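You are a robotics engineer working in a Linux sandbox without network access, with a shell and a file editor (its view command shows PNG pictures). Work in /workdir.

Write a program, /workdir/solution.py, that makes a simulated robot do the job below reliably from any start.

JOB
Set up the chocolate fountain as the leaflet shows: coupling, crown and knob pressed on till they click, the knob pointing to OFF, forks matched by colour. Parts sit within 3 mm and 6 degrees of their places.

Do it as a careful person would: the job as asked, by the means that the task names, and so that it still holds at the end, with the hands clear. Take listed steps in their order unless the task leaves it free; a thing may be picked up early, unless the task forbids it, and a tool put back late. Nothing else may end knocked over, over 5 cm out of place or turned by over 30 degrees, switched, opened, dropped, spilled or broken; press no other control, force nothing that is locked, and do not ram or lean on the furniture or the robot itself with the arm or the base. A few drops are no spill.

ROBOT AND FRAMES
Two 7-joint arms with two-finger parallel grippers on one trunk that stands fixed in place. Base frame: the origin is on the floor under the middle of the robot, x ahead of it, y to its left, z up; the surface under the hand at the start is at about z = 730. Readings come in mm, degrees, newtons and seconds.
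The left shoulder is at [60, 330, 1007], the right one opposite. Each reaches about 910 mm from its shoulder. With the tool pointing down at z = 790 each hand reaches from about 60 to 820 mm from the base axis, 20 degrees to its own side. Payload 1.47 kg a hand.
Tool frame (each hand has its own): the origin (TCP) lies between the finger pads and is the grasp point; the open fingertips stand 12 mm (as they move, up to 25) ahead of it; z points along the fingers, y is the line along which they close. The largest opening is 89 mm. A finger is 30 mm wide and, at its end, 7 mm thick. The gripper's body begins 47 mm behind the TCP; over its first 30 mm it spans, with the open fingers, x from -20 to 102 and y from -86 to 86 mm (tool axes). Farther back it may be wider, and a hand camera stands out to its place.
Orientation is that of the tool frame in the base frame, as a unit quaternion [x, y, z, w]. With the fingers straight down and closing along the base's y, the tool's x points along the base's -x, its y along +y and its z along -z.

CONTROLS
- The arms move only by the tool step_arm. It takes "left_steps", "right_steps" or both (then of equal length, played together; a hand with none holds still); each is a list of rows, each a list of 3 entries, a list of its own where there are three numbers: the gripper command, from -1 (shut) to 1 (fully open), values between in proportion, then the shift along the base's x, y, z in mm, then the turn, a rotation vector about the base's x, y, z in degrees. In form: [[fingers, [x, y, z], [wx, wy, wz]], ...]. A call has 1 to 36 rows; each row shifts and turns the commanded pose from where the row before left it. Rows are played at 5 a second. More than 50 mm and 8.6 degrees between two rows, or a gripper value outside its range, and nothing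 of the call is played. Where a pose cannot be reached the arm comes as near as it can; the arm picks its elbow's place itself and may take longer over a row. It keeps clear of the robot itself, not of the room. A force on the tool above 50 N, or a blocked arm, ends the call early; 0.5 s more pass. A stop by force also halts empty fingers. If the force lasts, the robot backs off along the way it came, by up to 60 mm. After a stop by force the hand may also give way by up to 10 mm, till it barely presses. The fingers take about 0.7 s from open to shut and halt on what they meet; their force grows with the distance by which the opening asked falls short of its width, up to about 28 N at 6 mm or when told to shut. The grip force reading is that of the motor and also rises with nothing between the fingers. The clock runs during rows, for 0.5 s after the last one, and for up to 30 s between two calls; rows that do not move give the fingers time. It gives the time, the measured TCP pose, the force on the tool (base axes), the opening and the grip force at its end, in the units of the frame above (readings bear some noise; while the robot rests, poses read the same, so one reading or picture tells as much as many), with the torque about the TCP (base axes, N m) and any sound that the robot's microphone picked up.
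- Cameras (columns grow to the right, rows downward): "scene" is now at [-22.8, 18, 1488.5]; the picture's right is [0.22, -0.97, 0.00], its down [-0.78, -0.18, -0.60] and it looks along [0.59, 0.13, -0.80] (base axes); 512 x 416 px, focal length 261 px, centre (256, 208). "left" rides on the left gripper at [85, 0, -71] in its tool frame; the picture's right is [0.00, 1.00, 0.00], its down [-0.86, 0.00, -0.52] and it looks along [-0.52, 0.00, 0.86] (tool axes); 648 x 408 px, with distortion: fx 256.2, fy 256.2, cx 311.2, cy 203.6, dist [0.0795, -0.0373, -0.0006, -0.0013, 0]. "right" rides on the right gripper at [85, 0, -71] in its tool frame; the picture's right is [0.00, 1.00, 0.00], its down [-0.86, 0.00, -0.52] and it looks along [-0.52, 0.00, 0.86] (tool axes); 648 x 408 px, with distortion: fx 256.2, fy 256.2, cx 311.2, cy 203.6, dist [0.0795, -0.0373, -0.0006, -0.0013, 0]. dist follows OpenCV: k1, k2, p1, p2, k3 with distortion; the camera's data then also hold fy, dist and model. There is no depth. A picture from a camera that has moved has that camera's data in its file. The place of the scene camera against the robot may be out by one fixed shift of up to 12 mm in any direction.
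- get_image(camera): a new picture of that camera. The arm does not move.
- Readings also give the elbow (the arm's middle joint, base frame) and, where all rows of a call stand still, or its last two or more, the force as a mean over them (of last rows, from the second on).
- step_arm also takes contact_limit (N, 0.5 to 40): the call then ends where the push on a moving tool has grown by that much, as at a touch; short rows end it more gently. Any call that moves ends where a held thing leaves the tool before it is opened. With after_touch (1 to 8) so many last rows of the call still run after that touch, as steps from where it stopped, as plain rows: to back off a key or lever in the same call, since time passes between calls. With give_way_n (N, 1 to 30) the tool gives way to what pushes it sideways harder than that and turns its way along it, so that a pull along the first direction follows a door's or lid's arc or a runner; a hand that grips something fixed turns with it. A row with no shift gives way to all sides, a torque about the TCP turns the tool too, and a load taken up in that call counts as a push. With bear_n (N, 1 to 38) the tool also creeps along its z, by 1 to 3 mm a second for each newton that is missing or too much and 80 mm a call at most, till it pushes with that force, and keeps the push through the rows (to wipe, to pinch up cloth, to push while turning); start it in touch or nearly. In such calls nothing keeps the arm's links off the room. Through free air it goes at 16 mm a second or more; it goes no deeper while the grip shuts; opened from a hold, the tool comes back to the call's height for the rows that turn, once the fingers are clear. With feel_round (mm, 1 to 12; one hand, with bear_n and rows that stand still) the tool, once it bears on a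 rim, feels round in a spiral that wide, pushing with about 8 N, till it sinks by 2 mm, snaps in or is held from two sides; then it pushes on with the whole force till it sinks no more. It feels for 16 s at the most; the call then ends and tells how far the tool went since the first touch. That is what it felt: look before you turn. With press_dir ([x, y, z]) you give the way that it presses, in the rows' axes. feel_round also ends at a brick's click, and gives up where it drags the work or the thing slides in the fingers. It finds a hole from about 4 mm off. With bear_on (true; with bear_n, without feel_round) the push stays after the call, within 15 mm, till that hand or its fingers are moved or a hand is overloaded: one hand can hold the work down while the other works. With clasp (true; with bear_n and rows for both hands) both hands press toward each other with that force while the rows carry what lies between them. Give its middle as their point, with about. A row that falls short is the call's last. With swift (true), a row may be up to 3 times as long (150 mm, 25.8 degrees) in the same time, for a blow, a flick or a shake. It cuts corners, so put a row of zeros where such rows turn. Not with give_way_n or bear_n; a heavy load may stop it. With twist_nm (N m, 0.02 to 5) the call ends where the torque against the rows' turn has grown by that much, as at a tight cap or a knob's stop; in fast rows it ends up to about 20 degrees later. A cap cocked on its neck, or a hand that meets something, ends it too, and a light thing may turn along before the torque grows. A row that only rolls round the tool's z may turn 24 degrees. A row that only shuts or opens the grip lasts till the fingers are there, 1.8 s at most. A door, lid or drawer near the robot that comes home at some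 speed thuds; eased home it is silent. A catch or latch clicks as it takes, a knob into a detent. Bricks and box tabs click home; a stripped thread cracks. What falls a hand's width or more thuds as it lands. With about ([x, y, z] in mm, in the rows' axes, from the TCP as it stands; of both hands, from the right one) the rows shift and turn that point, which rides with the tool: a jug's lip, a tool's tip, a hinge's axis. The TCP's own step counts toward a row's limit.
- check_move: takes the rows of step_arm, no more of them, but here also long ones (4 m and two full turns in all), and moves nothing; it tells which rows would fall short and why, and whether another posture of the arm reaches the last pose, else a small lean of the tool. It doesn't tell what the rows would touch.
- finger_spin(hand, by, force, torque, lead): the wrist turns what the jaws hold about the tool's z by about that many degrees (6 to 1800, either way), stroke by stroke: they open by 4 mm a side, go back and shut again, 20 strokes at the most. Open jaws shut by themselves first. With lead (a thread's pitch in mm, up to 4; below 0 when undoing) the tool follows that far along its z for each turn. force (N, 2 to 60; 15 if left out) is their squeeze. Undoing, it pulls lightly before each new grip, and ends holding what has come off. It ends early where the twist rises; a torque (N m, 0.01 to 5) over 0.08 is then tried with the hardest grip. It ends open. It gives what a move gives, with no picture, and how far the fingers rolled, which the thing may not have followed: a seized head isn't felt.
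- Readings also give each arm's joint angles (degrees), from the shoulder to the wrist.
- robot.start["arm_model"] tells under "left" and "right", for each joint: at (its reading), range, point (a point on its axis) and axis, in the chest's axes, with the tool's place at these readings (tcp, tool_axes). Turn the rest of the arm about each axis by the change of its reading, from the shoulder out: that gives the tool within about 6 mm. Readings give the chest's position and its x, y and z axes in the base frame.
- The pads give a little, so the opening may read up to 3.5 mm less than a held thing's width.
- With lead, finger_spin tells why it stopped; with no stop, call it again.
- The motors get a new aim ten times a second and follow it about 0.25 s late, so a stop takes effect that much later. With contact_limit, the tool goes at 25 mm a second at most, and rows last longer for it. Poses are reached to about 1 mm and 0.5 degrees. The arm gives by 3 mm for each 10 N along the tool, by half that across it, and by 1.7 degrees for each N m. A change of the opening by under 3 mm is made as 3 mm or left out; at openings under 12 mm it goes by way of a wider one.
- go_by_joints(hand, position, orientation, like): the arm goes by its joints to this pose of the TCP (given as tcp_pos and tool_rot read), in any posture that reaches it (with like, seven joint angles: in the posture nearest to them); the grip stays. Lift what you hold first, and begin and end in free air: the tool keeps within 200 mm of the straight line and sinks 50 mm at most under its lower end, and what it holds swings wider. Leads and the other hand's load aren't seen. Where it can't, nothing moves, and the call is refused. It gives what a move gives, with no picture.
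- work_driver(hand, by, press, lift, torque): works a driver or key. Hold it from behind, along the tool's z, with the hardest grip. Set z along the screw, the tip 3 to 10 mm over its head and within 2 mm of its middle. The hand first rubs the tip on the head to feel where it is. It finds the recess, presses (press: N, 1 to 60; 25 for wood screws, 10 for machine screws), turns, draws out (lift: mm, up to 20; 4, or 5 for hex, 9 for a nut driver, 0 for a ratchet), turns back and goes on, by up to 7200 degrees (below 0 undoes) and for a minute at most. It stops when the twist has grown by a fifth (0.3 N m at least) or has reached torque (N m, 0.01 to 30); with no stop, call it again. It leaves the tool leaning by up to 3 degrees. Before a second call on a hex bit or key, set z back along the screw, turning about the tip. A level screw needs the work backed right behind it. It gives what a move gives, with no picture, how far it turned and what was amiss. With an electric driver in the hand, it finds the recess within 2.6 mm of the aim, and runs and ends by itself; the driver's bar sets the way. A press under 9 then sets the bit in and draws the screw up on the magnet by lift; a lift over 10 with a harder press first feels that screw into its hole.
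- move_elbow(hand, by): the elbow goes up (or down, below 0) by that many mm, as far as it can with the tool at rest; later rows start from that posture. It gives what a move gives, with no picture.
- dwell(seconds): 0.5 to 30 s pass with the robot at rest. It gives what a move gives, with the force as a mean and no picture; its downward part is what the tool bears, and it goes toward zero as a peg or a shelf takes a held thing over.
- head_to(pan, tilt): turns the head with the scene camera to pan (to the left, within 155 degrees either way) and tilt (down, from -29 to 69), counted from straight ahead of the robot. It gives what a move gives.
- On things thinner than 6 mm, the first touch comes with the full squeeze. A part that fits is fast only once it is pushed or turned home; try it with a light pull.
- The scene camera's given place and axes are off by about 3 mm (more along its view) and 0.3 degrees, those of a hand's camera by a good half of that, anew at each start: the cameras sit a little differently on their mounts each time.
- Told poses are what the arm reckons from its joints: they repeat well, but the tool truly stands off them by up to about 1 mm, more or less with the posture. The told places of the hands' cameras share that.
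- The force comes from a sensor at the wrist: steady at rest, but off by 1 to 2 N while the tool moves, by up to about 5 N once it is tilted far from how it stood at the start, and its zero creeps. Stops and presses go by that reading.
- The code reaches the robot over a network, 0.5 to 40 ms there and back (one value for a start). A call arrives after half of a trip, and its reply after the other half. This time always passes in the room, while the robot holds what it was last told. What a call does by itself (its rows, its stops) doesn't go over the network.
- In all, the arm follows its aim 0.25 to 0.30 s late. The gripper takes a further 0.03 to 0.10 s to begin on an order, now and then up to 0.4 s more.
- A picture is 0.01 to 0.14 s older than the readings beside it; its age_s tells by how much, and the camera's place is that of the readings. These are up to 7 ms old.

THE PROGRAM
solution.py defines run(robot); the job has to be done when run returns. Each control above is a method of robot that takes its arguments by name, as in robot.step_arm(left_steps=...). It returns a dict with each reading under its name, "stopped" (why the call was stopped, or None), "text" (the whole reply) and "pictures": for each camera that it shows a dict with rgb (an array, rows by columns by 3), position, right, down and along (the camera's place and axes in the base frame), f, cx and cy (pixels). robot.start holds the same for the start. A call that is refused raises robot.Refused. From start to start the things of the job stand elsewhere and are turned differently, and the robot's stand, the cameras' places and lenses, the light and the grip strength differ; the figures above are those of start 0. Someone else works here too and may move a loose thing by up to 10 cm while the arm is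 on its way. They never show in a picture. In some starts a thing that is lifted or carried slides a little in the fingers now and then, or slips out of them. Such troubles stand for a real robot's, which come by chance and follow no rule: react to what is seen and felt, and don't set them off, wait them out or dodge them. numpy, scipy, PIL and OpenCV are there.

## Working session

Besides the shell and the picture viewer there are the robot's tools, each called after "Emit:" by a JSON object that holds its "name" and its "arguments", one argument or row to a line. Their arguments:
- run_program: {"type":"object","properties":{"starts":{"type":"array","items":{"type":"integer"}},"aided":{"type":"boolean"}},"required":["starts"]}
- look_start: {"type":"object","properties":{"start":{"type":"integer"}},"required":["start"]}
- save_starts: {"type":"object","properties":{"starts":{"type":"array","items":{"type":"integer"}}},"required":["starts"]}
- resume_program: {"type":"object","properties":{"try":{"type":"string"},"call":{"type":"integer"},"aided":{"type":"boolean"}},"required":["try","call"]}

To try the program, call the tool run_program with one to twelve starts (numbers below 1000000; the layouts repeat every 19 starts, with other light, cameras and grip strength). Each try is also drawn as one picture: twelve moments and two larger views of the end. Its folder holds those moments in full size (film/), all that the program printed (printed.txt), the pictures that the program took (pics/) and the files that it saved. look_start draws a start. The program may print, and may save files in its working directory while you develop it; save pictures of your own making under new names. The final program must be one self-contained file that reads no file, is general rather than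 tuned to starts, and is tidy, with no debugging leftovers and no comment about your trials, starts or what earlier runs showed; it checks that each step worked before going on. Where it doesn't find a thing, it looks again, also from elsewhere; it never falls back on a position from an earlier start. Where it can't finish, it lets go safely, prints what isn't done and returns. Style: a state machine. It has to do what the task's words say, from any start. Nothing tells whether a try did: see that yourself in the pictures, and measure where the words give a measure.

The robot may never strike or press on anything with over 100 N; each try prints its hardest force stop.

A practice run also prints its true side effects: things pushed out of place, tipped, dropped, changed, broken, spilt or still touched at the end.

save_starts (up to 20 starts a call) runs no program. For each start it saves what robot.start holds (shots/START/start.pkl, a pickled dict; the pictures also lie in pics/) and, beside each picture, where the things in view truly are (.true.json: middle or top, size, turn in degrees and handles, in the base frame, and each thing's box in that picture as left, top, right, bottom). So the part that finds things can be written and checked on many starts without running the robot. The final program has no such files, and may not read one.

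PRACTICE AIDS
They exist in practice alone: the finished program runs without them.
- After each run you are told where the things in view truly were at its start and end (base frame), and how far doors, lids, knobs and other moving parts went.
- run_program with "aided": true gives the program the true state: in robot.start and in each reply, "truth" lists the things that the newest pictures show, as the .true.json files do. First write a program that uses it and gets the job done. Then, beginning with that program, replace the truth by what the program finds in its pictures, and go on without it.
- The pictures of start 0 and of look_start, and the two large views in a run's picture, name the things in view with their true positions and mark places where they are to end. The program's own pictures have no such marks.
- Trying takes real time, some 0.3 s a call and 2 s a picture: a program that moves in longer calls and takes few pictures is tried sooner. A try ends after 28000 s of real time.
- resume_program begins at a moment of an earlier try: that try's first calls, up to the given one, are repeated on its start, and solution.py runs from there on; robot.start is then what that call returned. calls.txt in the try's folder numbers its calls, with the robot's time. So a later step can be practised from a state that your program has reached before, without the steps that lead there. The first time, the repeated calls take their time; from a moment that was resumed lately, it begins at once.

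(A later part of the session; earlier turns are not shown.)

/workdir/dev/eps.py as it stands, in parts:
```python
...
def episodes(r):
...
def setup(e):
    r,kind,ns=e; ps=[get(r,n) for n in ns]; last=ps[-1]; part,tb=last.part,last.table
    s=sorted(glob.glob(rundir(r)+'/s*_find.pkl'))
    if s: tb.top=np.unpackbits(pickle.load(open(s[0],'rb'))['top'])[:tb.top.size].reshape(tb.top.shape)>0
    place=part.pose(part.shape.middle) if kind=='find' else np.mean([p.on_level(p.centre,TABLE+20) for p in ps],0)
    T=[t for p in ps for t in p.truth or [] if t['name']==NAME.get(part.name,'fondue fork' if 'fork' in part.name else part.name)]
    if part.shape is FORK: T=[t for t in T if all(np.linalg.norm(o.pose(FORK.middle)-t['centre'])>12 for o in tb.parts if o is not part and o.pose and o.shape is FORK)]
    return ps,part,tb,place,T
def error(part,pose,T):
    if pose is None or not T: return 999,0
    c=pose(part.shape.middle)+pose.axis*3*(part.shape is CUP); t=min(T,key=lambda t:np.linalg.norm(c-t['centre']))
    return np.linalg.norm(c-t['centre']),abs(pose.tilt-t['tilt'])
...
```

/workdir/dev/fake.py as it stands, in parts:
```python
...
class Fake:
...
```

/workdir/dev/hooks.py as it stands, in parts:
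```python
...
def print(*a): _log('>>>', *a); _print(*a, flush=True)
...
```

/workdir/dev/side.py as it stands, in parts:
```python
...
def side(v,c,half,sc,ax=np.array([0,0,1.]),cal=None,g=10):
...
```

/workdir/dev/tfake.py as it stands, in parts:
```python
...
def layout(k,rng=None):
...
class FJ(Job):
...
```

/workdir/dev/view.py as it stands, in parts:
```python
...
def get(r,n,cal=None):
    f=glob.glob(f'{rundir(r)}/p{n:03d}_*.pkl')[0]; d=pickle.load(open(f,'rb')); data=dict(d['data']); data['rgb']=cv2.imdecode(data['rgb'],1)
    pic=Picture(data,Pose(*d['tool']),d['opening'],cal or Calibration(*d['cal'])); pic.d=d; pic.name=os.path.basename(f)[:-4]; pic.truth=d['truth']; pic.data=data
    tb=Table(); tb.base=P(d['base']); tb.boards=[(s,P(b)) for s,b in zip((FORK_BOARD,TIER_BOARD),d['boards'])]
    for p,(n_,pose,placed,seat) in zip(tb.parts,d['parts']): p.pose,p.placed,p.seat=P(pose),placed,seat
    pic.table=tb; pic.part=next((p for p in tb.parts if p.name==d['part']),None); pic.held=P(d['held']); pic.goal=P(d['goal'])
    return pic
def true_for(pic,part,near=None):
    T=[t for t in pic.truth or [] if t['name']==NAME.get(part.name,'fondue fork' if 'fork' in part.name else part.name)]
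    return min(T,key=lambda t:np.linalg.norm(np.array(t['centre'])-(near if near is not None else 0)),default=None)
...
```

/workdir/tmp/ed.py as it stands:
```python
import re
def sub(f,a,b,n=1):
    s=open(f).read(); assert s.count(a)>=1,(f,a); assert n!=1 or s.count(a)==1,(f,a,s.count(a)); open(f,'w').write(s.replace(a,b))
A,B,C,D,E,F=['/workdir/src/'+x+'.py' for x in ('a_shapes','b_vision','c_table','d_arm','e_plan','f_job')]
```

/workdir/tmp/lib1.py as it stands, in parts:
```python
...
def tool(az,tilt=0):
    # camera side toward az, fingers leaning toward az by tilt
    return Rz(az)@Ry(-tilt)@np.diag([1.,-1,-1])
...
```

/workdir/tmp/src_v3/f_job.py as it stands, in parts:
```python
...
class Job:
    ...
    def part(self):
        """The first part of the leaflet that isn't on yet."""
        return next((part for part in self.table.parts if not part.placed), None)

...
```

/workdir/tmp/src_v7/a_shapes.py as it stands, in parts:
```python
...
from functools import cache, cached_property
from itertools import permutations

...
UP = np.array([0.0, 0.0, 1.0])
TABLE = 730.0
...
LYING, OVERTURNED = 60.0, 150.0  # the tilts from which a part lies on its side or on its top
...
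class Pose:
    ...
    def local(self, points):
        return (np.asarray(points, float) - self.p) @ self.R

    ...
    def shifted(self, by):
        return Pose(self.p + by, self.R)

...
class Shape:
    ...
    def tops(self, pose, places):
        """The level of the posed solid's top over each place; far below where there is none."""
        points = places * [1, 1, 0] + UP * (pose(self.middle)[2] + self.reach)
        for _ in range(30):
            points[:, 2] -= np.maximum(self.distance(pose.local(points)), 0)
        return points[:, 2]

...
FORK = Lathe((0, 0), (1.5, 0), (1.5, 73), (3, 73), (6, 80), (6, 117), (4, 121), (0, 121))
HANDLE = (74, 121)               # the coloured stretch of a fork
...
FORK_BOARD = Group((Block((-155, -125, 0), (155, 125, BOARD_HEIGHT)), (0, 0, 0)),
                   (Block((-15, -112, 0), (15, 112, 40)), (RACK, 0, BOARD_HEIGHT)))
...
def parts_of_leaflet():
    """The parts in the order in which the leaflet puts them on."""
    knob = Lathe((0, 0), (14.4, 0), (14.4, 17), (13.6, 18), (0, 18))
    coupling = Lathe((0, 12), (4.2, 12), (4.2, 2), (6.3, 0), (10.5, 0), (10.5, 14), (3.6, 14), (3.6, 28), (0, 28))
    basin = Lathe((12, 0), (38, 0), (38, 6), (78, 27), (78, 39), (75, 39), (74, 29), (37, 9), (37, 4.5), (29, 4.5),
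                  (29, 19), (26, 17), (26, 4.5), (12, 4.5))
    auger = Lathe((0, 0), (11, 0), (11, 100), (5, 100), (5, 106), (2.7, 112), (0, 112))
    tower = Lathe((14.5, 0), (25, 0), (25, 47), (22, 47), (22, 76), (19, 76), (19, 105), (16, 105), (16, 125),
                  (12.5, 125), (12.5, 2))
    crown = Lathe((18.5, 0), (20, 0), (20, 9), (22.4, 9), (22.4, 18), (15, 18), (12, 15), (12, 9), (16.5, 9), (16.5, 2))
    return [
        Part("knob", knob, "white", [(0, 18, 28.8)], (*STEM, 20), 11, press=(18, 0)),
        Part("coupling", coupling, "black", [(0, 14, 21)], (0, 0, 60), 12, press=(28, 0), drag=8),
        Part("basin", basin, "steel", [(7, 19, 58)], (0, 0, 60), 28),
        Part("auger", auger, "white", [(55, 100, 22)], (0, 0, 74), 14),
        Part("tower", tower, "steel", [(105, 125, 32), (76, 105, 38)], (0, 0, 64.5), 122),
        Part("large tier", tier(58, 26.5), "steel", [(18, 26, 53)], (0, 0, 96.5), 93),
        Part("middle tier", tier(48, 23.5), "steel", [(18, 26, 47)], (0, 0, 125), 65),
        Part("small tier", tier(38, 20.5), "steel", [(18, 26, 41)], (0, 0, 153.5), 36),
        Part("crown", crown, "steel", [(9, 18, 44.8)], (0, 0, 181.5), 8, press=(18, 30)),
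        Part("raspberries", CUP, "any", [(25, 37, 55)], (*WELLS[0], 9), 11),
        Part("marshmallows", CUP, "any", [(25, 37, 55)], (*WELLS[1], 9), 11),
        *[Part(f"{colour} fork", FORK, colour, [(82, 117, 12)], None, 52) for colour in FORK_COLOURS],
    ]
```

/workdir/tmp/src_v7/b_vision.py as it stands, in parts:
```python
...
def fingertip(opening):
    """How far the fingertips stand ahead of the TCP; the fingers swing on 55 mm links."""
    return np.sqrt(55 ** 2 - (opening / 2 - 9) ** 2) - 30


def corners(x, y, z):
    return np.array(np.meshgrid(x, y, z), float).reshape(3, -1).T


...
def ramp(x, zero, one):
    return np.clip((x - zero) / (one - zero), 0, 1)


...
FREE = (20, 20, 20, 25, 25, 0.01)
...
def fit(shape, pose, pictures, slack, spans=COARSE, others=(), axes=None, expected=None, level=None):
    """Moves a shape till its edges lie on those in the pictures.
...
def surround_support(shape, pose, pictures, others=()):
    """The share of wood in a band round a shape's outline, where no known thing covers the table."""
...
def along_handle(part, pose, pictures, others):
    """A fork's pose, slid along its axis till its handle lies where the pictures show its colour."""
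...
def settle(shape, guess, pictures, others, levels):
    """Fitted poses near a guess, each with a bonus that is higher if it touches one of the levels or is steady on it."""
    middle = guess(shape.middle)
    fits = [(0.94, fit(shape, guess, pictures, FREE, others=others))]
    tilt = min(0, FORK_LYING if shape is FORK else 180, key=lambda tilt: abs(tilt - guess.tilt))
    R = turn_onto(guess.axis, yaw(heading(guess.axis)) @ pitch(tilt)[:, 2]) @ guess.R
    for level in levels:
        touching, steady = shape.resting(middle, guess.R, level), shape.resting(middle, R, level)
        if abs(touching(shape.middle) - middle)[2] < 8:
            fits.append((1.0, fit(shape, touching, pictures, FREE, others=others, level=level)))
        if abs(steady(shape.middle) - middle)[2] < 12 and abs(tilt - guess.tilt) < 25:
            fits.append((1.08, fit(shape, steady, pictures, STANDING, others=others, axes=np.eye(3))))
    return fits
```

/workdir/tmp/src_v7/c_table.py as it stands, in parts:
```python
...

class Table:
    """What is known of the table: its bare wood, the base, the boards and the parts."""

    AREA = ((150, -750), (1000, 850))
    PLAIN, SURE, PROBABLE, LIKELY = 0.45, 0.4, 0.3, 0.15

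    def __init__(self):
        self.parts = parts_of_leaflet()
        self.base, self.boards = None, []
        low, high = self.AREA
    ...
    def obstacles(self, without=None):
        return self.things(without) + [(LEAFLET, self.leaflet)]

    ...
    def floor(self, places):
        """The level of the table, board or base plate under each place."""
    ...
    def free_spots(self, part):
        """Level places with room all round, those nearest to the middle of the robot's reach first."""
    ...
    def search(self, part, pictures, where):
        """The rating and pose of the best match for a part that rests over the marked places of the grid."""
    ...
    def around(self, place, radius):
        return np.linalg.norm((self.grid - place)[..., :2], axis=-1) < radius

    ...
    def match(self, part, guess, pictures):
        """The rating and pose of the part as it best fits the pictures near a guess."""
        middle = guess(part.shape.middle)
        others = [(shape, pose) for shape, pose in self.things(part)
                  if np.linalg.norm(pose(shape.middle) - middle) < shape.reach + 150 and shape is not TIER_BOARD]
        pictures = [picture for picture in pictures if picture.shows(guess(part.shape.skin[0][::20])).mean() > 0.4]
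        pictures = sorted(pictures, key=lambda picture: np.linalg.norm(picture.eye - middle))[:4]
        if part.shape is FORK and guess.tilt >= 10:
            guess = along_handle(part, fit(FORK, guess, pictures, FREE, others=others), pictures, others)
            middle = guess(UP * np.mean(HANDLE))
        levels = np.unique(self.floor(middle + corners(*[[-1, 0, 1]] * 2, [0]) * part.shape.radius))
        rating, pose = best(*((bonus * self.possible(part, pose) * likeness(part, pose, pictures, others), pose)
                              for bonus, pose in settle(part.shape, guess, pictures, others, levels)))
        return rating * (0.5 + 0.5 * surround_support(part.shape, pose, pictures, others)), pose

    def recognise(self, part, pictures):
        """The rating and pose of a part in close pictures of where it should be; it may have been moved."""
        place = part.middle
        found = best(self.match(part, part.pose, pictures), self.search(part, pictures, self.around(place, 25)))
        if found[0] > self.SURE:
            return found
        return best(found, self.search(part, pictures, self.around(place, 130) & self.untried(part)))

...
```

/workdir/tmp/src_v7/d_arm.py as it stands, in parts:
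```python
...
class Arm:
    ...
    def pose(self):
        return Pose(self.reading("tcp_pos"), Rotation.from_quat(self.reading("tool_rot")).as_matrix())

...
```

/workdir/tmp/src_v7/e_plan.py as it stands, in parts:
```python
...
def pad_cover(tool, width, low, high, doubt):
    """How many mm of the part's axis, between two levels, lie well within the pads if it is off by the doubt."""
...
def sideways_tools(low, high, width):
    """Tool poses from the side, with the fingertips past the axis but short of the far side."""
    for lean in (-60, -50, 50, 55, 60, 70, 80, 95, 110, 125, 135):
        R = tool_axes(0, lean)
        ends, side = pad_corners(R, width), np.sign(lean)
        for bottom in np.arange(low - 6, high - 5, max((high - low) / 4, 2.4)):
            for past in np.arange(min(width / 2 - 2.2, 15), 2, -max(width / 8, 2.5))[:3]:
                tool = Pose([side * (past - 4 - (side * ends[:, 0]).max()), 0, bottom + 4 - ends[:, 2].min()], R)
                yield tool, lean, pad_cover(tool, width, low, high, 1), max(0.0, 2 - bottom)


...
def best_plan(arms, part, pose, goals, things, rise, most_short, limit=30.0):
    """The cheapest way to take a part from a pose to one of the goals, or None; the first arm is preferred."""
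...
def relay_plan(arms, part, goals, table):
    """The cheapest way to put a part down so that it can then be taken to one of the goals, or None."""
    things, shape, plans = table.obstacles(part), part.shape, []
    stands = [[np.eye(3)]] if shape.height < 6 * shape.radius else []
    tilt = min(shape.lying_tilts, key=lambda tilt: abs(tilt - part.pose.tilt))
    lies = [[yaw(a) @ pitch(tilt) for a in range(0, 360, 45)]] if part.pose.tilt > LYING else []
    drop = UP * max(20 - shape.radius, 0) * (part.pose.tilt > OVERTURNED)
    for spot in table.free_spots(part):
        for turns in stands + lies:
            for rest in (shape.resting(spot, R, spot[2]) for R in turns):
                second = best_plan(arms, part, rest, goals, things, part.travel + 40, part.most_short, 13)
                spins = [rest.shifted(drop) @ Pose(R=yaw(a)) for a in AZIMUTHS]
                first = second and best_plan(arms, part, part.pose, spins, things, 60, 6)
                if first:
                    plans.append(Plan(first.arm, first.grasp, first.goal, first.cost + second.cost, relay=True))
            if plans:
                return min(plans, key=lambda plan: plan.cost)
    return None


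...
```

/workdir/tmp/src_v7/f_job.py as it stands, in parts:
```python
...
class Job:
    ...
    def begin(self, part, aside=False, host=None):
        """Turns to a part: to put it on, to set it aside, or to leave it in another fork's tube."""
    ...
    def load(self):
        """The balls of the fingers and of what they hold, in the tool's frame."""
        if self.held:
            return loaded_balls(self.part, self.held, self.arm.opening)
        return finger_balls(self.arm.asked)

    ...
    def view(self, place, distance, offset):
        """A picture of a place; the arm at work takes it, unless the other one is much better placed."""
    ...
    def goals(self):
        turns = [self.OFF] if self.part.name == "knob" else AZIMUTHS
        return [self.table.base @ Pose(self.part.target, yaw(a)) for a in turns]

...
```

View /workdir/tmp/a.png

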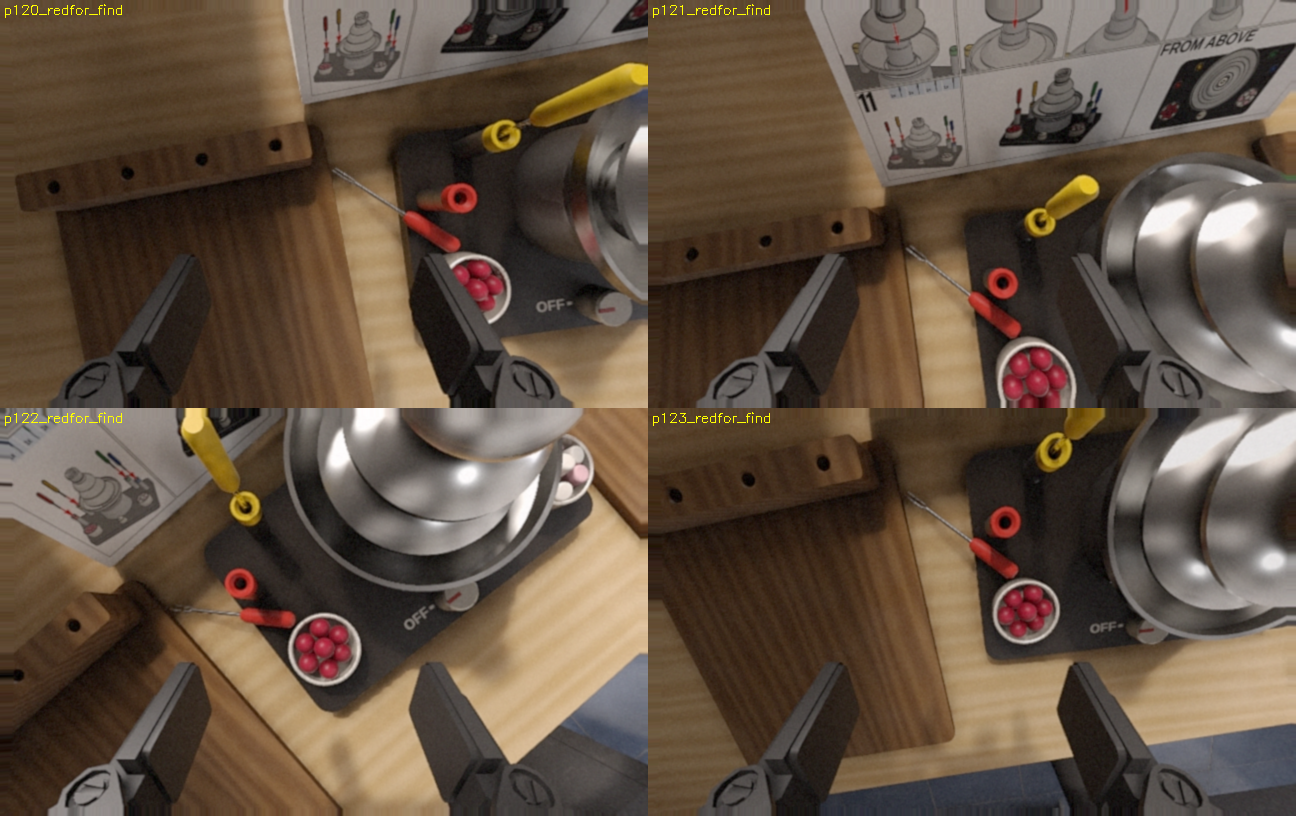

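```bash
cd /workdir/tmp; python3 - <<'E'
from ed import *
sub(A,'[(82, 117, 12)], None, 52)','[(82, 117, 12), (30, 72, 3)], None, 52)')
sub(E,'''    """Tool poses from the side, with the fingertips past the axis but short of the far side."""
''','''    """Tool poses from the side, with the fingertips past the axis but short of the far side, or well past a wire."""
    thin = width < 6
    pasts = (11, 7, 3.5) if thin else np.arange(min(width / 2 - 2.2, 15), 2, -max(width / 8, 2.5))[:3]
''')
sub(E,'''            for past in np.arange(min(width / 2 - 2.2, 15), 2, -max(width / 8, 2.5))[:3]:
''','''            for past in pasts:
''')
sub(E,'yield tool, lean, pad_cover(tool, width, low, high, 1), max(0.0, 2 - bottom)','yield tool, lean, pad_cover(tool, width, low, high, 1) * (past / 22 if thin else 1), max(0.0, 2 - bottom)')
sub(E,'''    drop = UP * max(20 - shape.radius, 0) * (part.pose.tilt > OVERTURNED)
    for spot in table.free_spots(part):
''','''    for drop, spot in product((0, 9) if lies else [0], table.free_spots(part)):
''')
sub(E,'rest.shifted(drop) @','rest.shifted(UP * drop) @')
sub(E,'''so that it can then be taken to one of the goals, or None."""
''','''so that it can then be taken to one of the goals, or None.

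    Where the fingertips reach below a lying part, it is let go a little over the table.
    """
''')
sub(A,'from itertools import permutations','from itertools import permutations, product')
sub(C,'''        if part.shape is FORK and guess.tilt >= 10:
            guess = along_handle(part, fit(FORK, guess, pictures, FREE, others=others), pictures, others)
            middle = guess(UP * np.mean(HANDLE))
        levels = np.unique(self.floor(middle + corners(*[[-1, 0, 1]] * 2, [0]) * part.shape.radius))
''','''        feet = middle + corners(*[[-1, 0, 1]] * 2, [0]) * part.shape.radius
        if part.shape is FORK and guess.tilt >= 10:
            guess = along_handle(part, fit(FORK, guess, pictures, FREE, others=others), pictures, others)
            feet = guess(np.outer([0, *HANDLE], UP))
        levels = np.unique(self.floor(feet))
''')
sub(B,'''        if abs(steady(shape.middle) - middle)[2] < 12 and abs(tilt - guess.tilt) < 25:
''','''        if abs(steady(shape.middle) - middle)[2] < 12 and abs(tilt - guess.tilt) < 25 and not bridging:
''')
sub(B,'''    for level in levels:
        touching''','''    bridging = shape is FORK and len(levels) > 1
    for level in levels:
        touching''')
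E
cd ../dev; cat > t1.py <<'E'
from replay import *
def tell(t,part,job):
    t0=time.time(); pl=best_plan(job.arms,part,part.pose,job.goals(),t.obstacles(part),92,2) or relay_plan(job.arms,part,job.goals(),t)
    if pl:
        g=pl.grasp; tip=g.tool(UP*fingertip(g.width)); print('   ',pl.arm.side,f'c{pl.cost:.1f} w{g.width} relay {pl.relay} lean{180-g.tool.tilt:.0f} tip',tip,pl.goal.p,f'{time.time()-t0:.0f}s')
    else: print('    None',f'{time.time()-t0:.0f}s')
import glob
for r,ns in (('021_212',(120,128,144)),('017_202',(156,176)),('015_12',(136,))):
    for n in ns:
        ps=[view.get(r,k) for k in range(n,n+4)]; pic=ps[-1]; t=pic.table; k=int(r.split('_')[1])%19; t.top=layout(k).top; part=pic.part
        rb=Fake(k); job=FJ(rb); job.table=t; job.begin(part)
        rt,part.pose=t.recognise(part,ps); T=view.true_for(pic,part,part.middle)
        print(r,n,f'{rt:.2f} t{part.pose.tilt:.0f}',part.middle-T['centre'],T['tilt'],t.base.local(part.pose([[0,0,0],[0,0,121]])).ravel()); tell(t,part,job)
E
OMP_NUM_THREADS=1 timeout 550 python3 t1.py
```

```text
021_212 120 0.59 t72 [ 0.22 -1.9   0.19] 73 [ 47.95 202.46   0.32 -29.93 118.24  38.83]
    left c17.4 w3 relay True lean80 tip [-3.62 -3.49 38.14] [ 486.  -161.6  750.5] 26s
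021_212 128 0.58 t73 [ 0.5  -1.26 -0.32] 73 [ 48.03 203.77   0.94 -29.52 118.25  37.18]
    left c17.3 w3 relay True lean80 tip [-3.62 -3.49 38.14] [ 486.  -161.6  750.5] 27s
021_212 144 0.56 t72 [ 0.6  -1.39  0.63] 73 [ 48.09 203.22   0.85 -29.38 118.54  39.16]
    left c13.5 w12 relay False lean70 tip [ 0.06  0.2  97.72] [620.25 186.62 750.59] 1s
017_202 156 0.48 t88 [-1.34 -0.26  0.46] 88 [ 70.13 154.8    3.2  -50.81 155.19   7.15]
    None 23s
017_202 176 0.48 t85 [-1.61 -1.07  1.64] 88 [ 69.76 154.7    1.47 -50.84 153.62  11.23]
    None 24s
015_12 136 0.53 t90 [2.21 0.83 1.24] 88 [ -69.38 -152.56   25.86   36.77  -94.49   25.66]
    None 41s
```

```bash
cd /workdir/runs; python3 - <<'E'
import glob,re,numpy as np
for f in sorted(glob.glob('01[57]_*/log.txt')+glob.glob('021_*/log.txt')):
    L=open(f).read().split('\n'); o=[]
    for i,l in enumerate(L):
        m=re.match(r'\s+recognise (.*?) (\d\.\d+) \[(.*?)\] t(\S+) err\[(.*?)\]',l)
        if not m: continue
        p=np.array(m[3].split(),float); e=np.linalg.norm(np.array(m[5].split(),float)); r=float(m[2])
        if e>15 and r>=.2: o.append(f'GHOST {m[1][:6]} {r} z{p[2]:.0f} t{float(m[4]):.0f}')
        elif e<15 and (r<.4 or p[2]>765 and m[1] not in('auger','tower') and 'fork' not in m[1] or float(m[4])>20 and p[2]>765): o.append(f'true {m[1][:6]} {r} z{p[2]:.0f} t{float(m[4]):.0f}')
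    if o: print(f[:-8],'; '.join(o).replace('GHOST ','G ')[:700])
E
```

```text
015_start10 true basin 0.55 z782 t19
015_start9 true auger 0.33 z742 t89
017_start198 true marshm 0.76 z769 t0; G green  0.31 z782 t8; true blue f 0.38 z753 t99
017_start200 G marshm 0.34 z821 t60; G marshm 0.27 z884 t76; G marshm 0.23 z851 t81; G marshm 0.32 z775 t83; G marshm 0.31 z776 t86; G marshm 0.3 z776 t87; G marshm 0.31 z776 t87; G marshm 0.27 z777 t88; G marshm 0.3 z961 t122; G marshm 0.42 z808 t89; G marshm 0.3 z781 t105; G marshm 0.28 z789 t96; G marshm 0.32 z794 t78; G marshm 0.31 z792 t78; G marshm 0.3 z793 t77; G marshm 0.32 z782 t77; G marshm 0.3 z883 t106; G marshm 0.37 z799 t85; G marshm 0.32 z832 t91; G marshm 0.32 z800 t52; G marshm 0.26 z797 t58; G marshm 0.5 z935 t55; G marshm 0.37 z808 t78; G marshm 0.4 z776 t77; G marshm 0.3 z776 t79; G marshm 0.43 z943 t18; G marshm 0.32 z849 t135; G marshm 0.24 z800 t90; G marshm 0.23 z801 t92; G marshm
017_start202 true coupli 0.55 z810 t48; true tower 0.33 z753 t96; true tower 0.39 z752 t95; true yellow 0.29 z737 t85; true yellow 0.26 z736 t85; true yellow 0.3 z737 t85; true yellow 0.27 z737 t85; true yellow 0.25 z737 t85; true yellow 0.25 z738 t84; true yellow 0.29 z736 t88; G yellow 0.21 z737 t84; true yellow 0.3 z737 t85; true yellow 0.32 z737 t85; true yellow 0.39 z737 t85
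021_start209 true large  0.63 z784 t35; G marshm 0.41 z946 t59; G marshm 0.38 z852 t88; G marshm 0.34 z900 t58; G marshm 0.32 z806 t61; G marshm 0.38 z841 t72; G marshm 0.35 z934 t42; G marshm 0.39 z855 t97; G marshm 0.38 z952 t60; G marshm 0.39 z801 t95; G marshm 0.28 z810 t109; G marshm 0.29 z809 t75; G marshm 0.3 z778 t93; G marshm 0.32 z913 t163; G marshm 0.32 z805 t132; G marshm 0.26 z778 t92; G marshm 0.3 z779 t97; G marshm 0.32 z874 t60; G marshm 0.3 z951 t89; G marshm 0.4 z789 t94; G marshm 0.35 z777 t90; G marshm 0.35 z783 t118; G marshm 0.28 z789 t86; G marshm 0.34 z797 t75; G marshm 0.3 z782 t107; G marshm 0.27 z778 t92; G marshm 0.39 z842 t74; G marshm 0.33 z938 t43; G marshm 0.25 z837 t156; 
021_start211 true small  0.52 z851 t123
021_start212 true coupli 0.38 z741 t86
021_start213 true large  0.58 z781 t48
021_start214 true basin 0.69 z770 t0; G large  0.29 z944 t44; G large  0.35 z809 t85; G large  0.25 z865 t68; G large  0.27 z809 t86; G large  0.38 z890 t52; G large  0.25 z820 t62; G large  0.26 z811 t63; G large  0.27 z816 t57; G large  0.27 z920 t55; G large  0.34 z808 t84; G large  0.26 z867 t71; G large  0.27 z822 t71; G large  0.39 z869 t68; G large  0.26 z854 t106; G large  0.23 z809 t82; G large  0.32 z895 t52; G large  0.29 z815 t63; G large  0.29 z814 t58; G large  0.26 z815 t76; G large  0.3 z814 t62; G large  0.29 z806 t59; G large  0.24 z918 t44; G large  0.27 z811 t81; G large  0.28 z867 t69; G large  0.25 z808 t91; G large  0.25 z865 t62; G large  0.34 z808 t65; G large  0.28 z810 t68; G l
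```

```bash
cd /workdir/tmp; python3 - <<'E'
from ed import *
sub(C,'''        return rating * (0.5 + 0.5 * surround_support(part.shape, pose, pictures, others)), pose
''','''        rating *= 0.5 + 0.5 * surround_support(part.shape, pose, pictures, others)
        return rating * (ramp(rating, 0.3, 0.5) if perched(part.shape, pose, others) else 1), pose
''')
sub(C,'''class Table:
''','''def perched(shape, pose, others):
    """Whether a tipped shape seems to lie on other things, where a gleam can pass for it."""
    places = pose(shape.middle) + corners(*[[-0.6, 0, 0.6]] * 2, [0]) * shape.radius
    return pose.tilt > 10 and any(other.tops(at, places).max() > TABLE + 25 for other, at in others if other is not FORK_BOARD)


class Table:
''')
E
cd ../dev; cat eps.py teps.py
```

```text
# episodes (FIND / SEARCH picture groups) of aided runs
from view import *
from itertools import groupby
def episodes(r):
    fs=sorted(glob.glob(rundir(r)+'/p*_*.pkl')); out=[]
    for key,g in groupby(fs,key=lambda f:os.path.basename(f)[5:]):
        kind=key.split('_')[-1][:-4]
        if kind not in('find','search'): continue
        g=list(g); ns=[int(os.path.basename(f)[1:4]) for f in g]
        if kind=='search': out+=[(r,kind,ns[k:k+4]) for k in range(0,len(ns)-3,4)]; continue
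        ks=[]
        for f in g:
            d=pickle.load(open(f,'rb')); pose=next(p[1] for p in d['parts'] if p[0]==d['part']); ks.append(tuple(pose[0].round(2)))
        for _,h in groupby(zip(ks,ns),key=lambda x:x[0]):
            h=[n for _,n in h]
            if len(h)>1: out.append((r,kind,h[-4:]))
    return out
def setup(e):
    r,kind,ns=e; ps=[get(r,n) for n in ns]; last=ps[-1]; part,tb=last.part,last.table
    s=sorted(glob.glob(rundir(r)+'/s*_find.pkl'))
    if s: tb.top=np.unpackbits(pickle.load(open(s[0],'rb'))['top'])[:tb.top.size].reshape(tb.top.shape)>0
    place=part.pose(part.shape.middle) if kind=='find' else np.mean([p.on_level(p.centre,TABLE+20) for p in ps],0)
    T=[t for p in ps for t in p.truth or [] if t['name']==NAME.get(part.name,'fondue fork' if 'fork' in part.name else part.name)]
    if part.shape is FORK: T=[t for t in T if all(np.linalg.norm(o.pose(FORK.middle)-t['centre'])>12 for o in tb.parts if o is not part and o.pose and o.shape is FORK)]
    return ps,part,tb,place,T
def error(part,pose,T):
    if pose is None or not T: return 999,0
    c=pose(part.shape.middle)+pose.axis*3*(part.shape is CUP); t=min(T,key=lambda t:np.linalg.norm(c-t['centre']))
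    return np.linalg.norm(c-t['centre']),abs(pose.tilt-t['tilt'])
RUNS=['015_10','015_11','015_12','015_16','015_17','015_9','017_198','017_200','017_202','017_203','017_204','017_208','013_12','013_14','013_6']
if __name__=='__main__':
    E=[]
    for r in RUNS:
        es=episodes(r); four=[e for e in es if len(e[2])==4]; two=[e for e in es if len(e[2])<4]
        if r=='017_200': four=four[:14]+four[14::8]
        if r=='017_202': four=four[:14]+four[14::3]
        E+=four+two[len(E)%3::3]
    pickle.dump(E,open('eps.pkl','wb')); print(len(E),sum(e[1]=='search' for e in E))
from eps import *
E=pickle.load(open('eps.pkl','rb')); ks=eval(sys.argv[1]); out=[]
for k in ks:
    e=E[k]; ps,part,tb,place,T=setup(e); t0=time.time()
    r,pose=tb.recognise(part,ps) if e[1]=='find' else tb.search(part,ps,tb.around(place,200))
    d,dt=error(part,pose,T); bad=d>3.5 or dt>9 or r<.38
    out.append(r)
    if bad and d<5000 or len(ks)<20: print(k,e[0],e[1][0],e[2][0],part.name,f'{r:.2f} e{d:.0f} t{dt:.0f} poss{tb.possible(part,pose):.2f} {time.time()-t0:.0f}s',flush=True)
print('n',len(out),np.percentile(out,[5,50,95]))
```

```bash
cd /workdir/dev; python3 - <<'E'
from eps import *
E=pickle.load(open('eps.pkl','rb'))[:212]
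for r in ['021_%d'%k for k in range(209,216)]:
    four=[e for e in episodes(r) if len(e[2])==4]
    if r in('021_209','021_214','021_212'): four=four[:10]+four[10::7]
    E+=four
pickle.dump(E,open('eps.pkl','wb')); print(len(E))
E
cat > teps.py <<'E'
from eps import *
E=pickle.load(open('eps.pkl','rb')); ks=eval(sys.argv[1]); out=[]; gh=[]
for k in ks:
    e=E[k]; ps,part,tb,place,T=setup(e); t0=time.time()
    r,pose=tb.recognise(part,ps) if e[1]=='find' else tb.search(part,ps,tb.around(place,200))
    d,dt=error(part,pose,T); bad=d>3.5 or dt>9 or r<.38
    if d>300: gh.append(round(float(r),2)); continue
    out.append(r)
    if bad or len(ks)<20: print(k,e[0],e[1][0],e[2][0],part.name,f'{r:.2f} e{d:.0f} t{dt:.0f} {time.time()-t0:.0f}s',flush=True)
print('n',len(out),np.percentile(out,[5,50,95]),'gone',sorted(gh))
E
export OMP_NUM_THREADS=1; (python3 teps.py "range(0,len(E),2)" > ../tmp/f1.txt 2>&1 & python3 teps.py "range(1,len(E),2)" > ../tmp/f2.txt 2>&1; wait); cat ../tmp/f1.txt ../tmp/f2.txt | cut -c1-250
```

```text
293
34 015_12 s 124 green fork 0.46 e6 t5 3s
66 015_17 s 118 yellow fork 0.33 e4 t4 2s
76 015_9 f 41 auger 0.33 e1 t1 3s
88 017_198 s 95 green fork 0.16 e59 t57 2s
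90 017_198 f 110 green fork 0.52 e5 t5 3s
92 017_198 s 126 blue fork 0.31 e33 t38 2s
244 021_212 f 21 coupling 0.38 e2 t0 3s
n 121 [0.4  0.57 0.79] gone [0.0, 0.0, 0.0, 0.0, 0.0, 0.0, 0.0, 0.0, 0.0, 0.06, 0.07, 0.09, 0.15, 0.16, 0.19, 0.19, 0.2, 0.2, 0.27, 0.27, 0.28, 0.3, 0.31, 0.32, 0.33, 0.35]
67 015_17 f 122 yellow fork 0.51 e4 t4 2s
139 017_202 f 73 tower 0.33 e1 t0 4s
239 021_211 s 87 crown 0.52 e1 t180 5s
n 118 [0.45 0.58 0.76] gone [0.0, 0.0, 0.0, 0.0, 0.0, 0.0, 0.0, 0.0, 0.01, 0.03, 0.06, 0.12, 0.13, 0.15, 0.17, 0.18, 0.19, 0.19, 0.2, 0.24, 0.26, 0.31, 0.31, 0.37, 0.41, 0.47, 0.48, 0.52]
```

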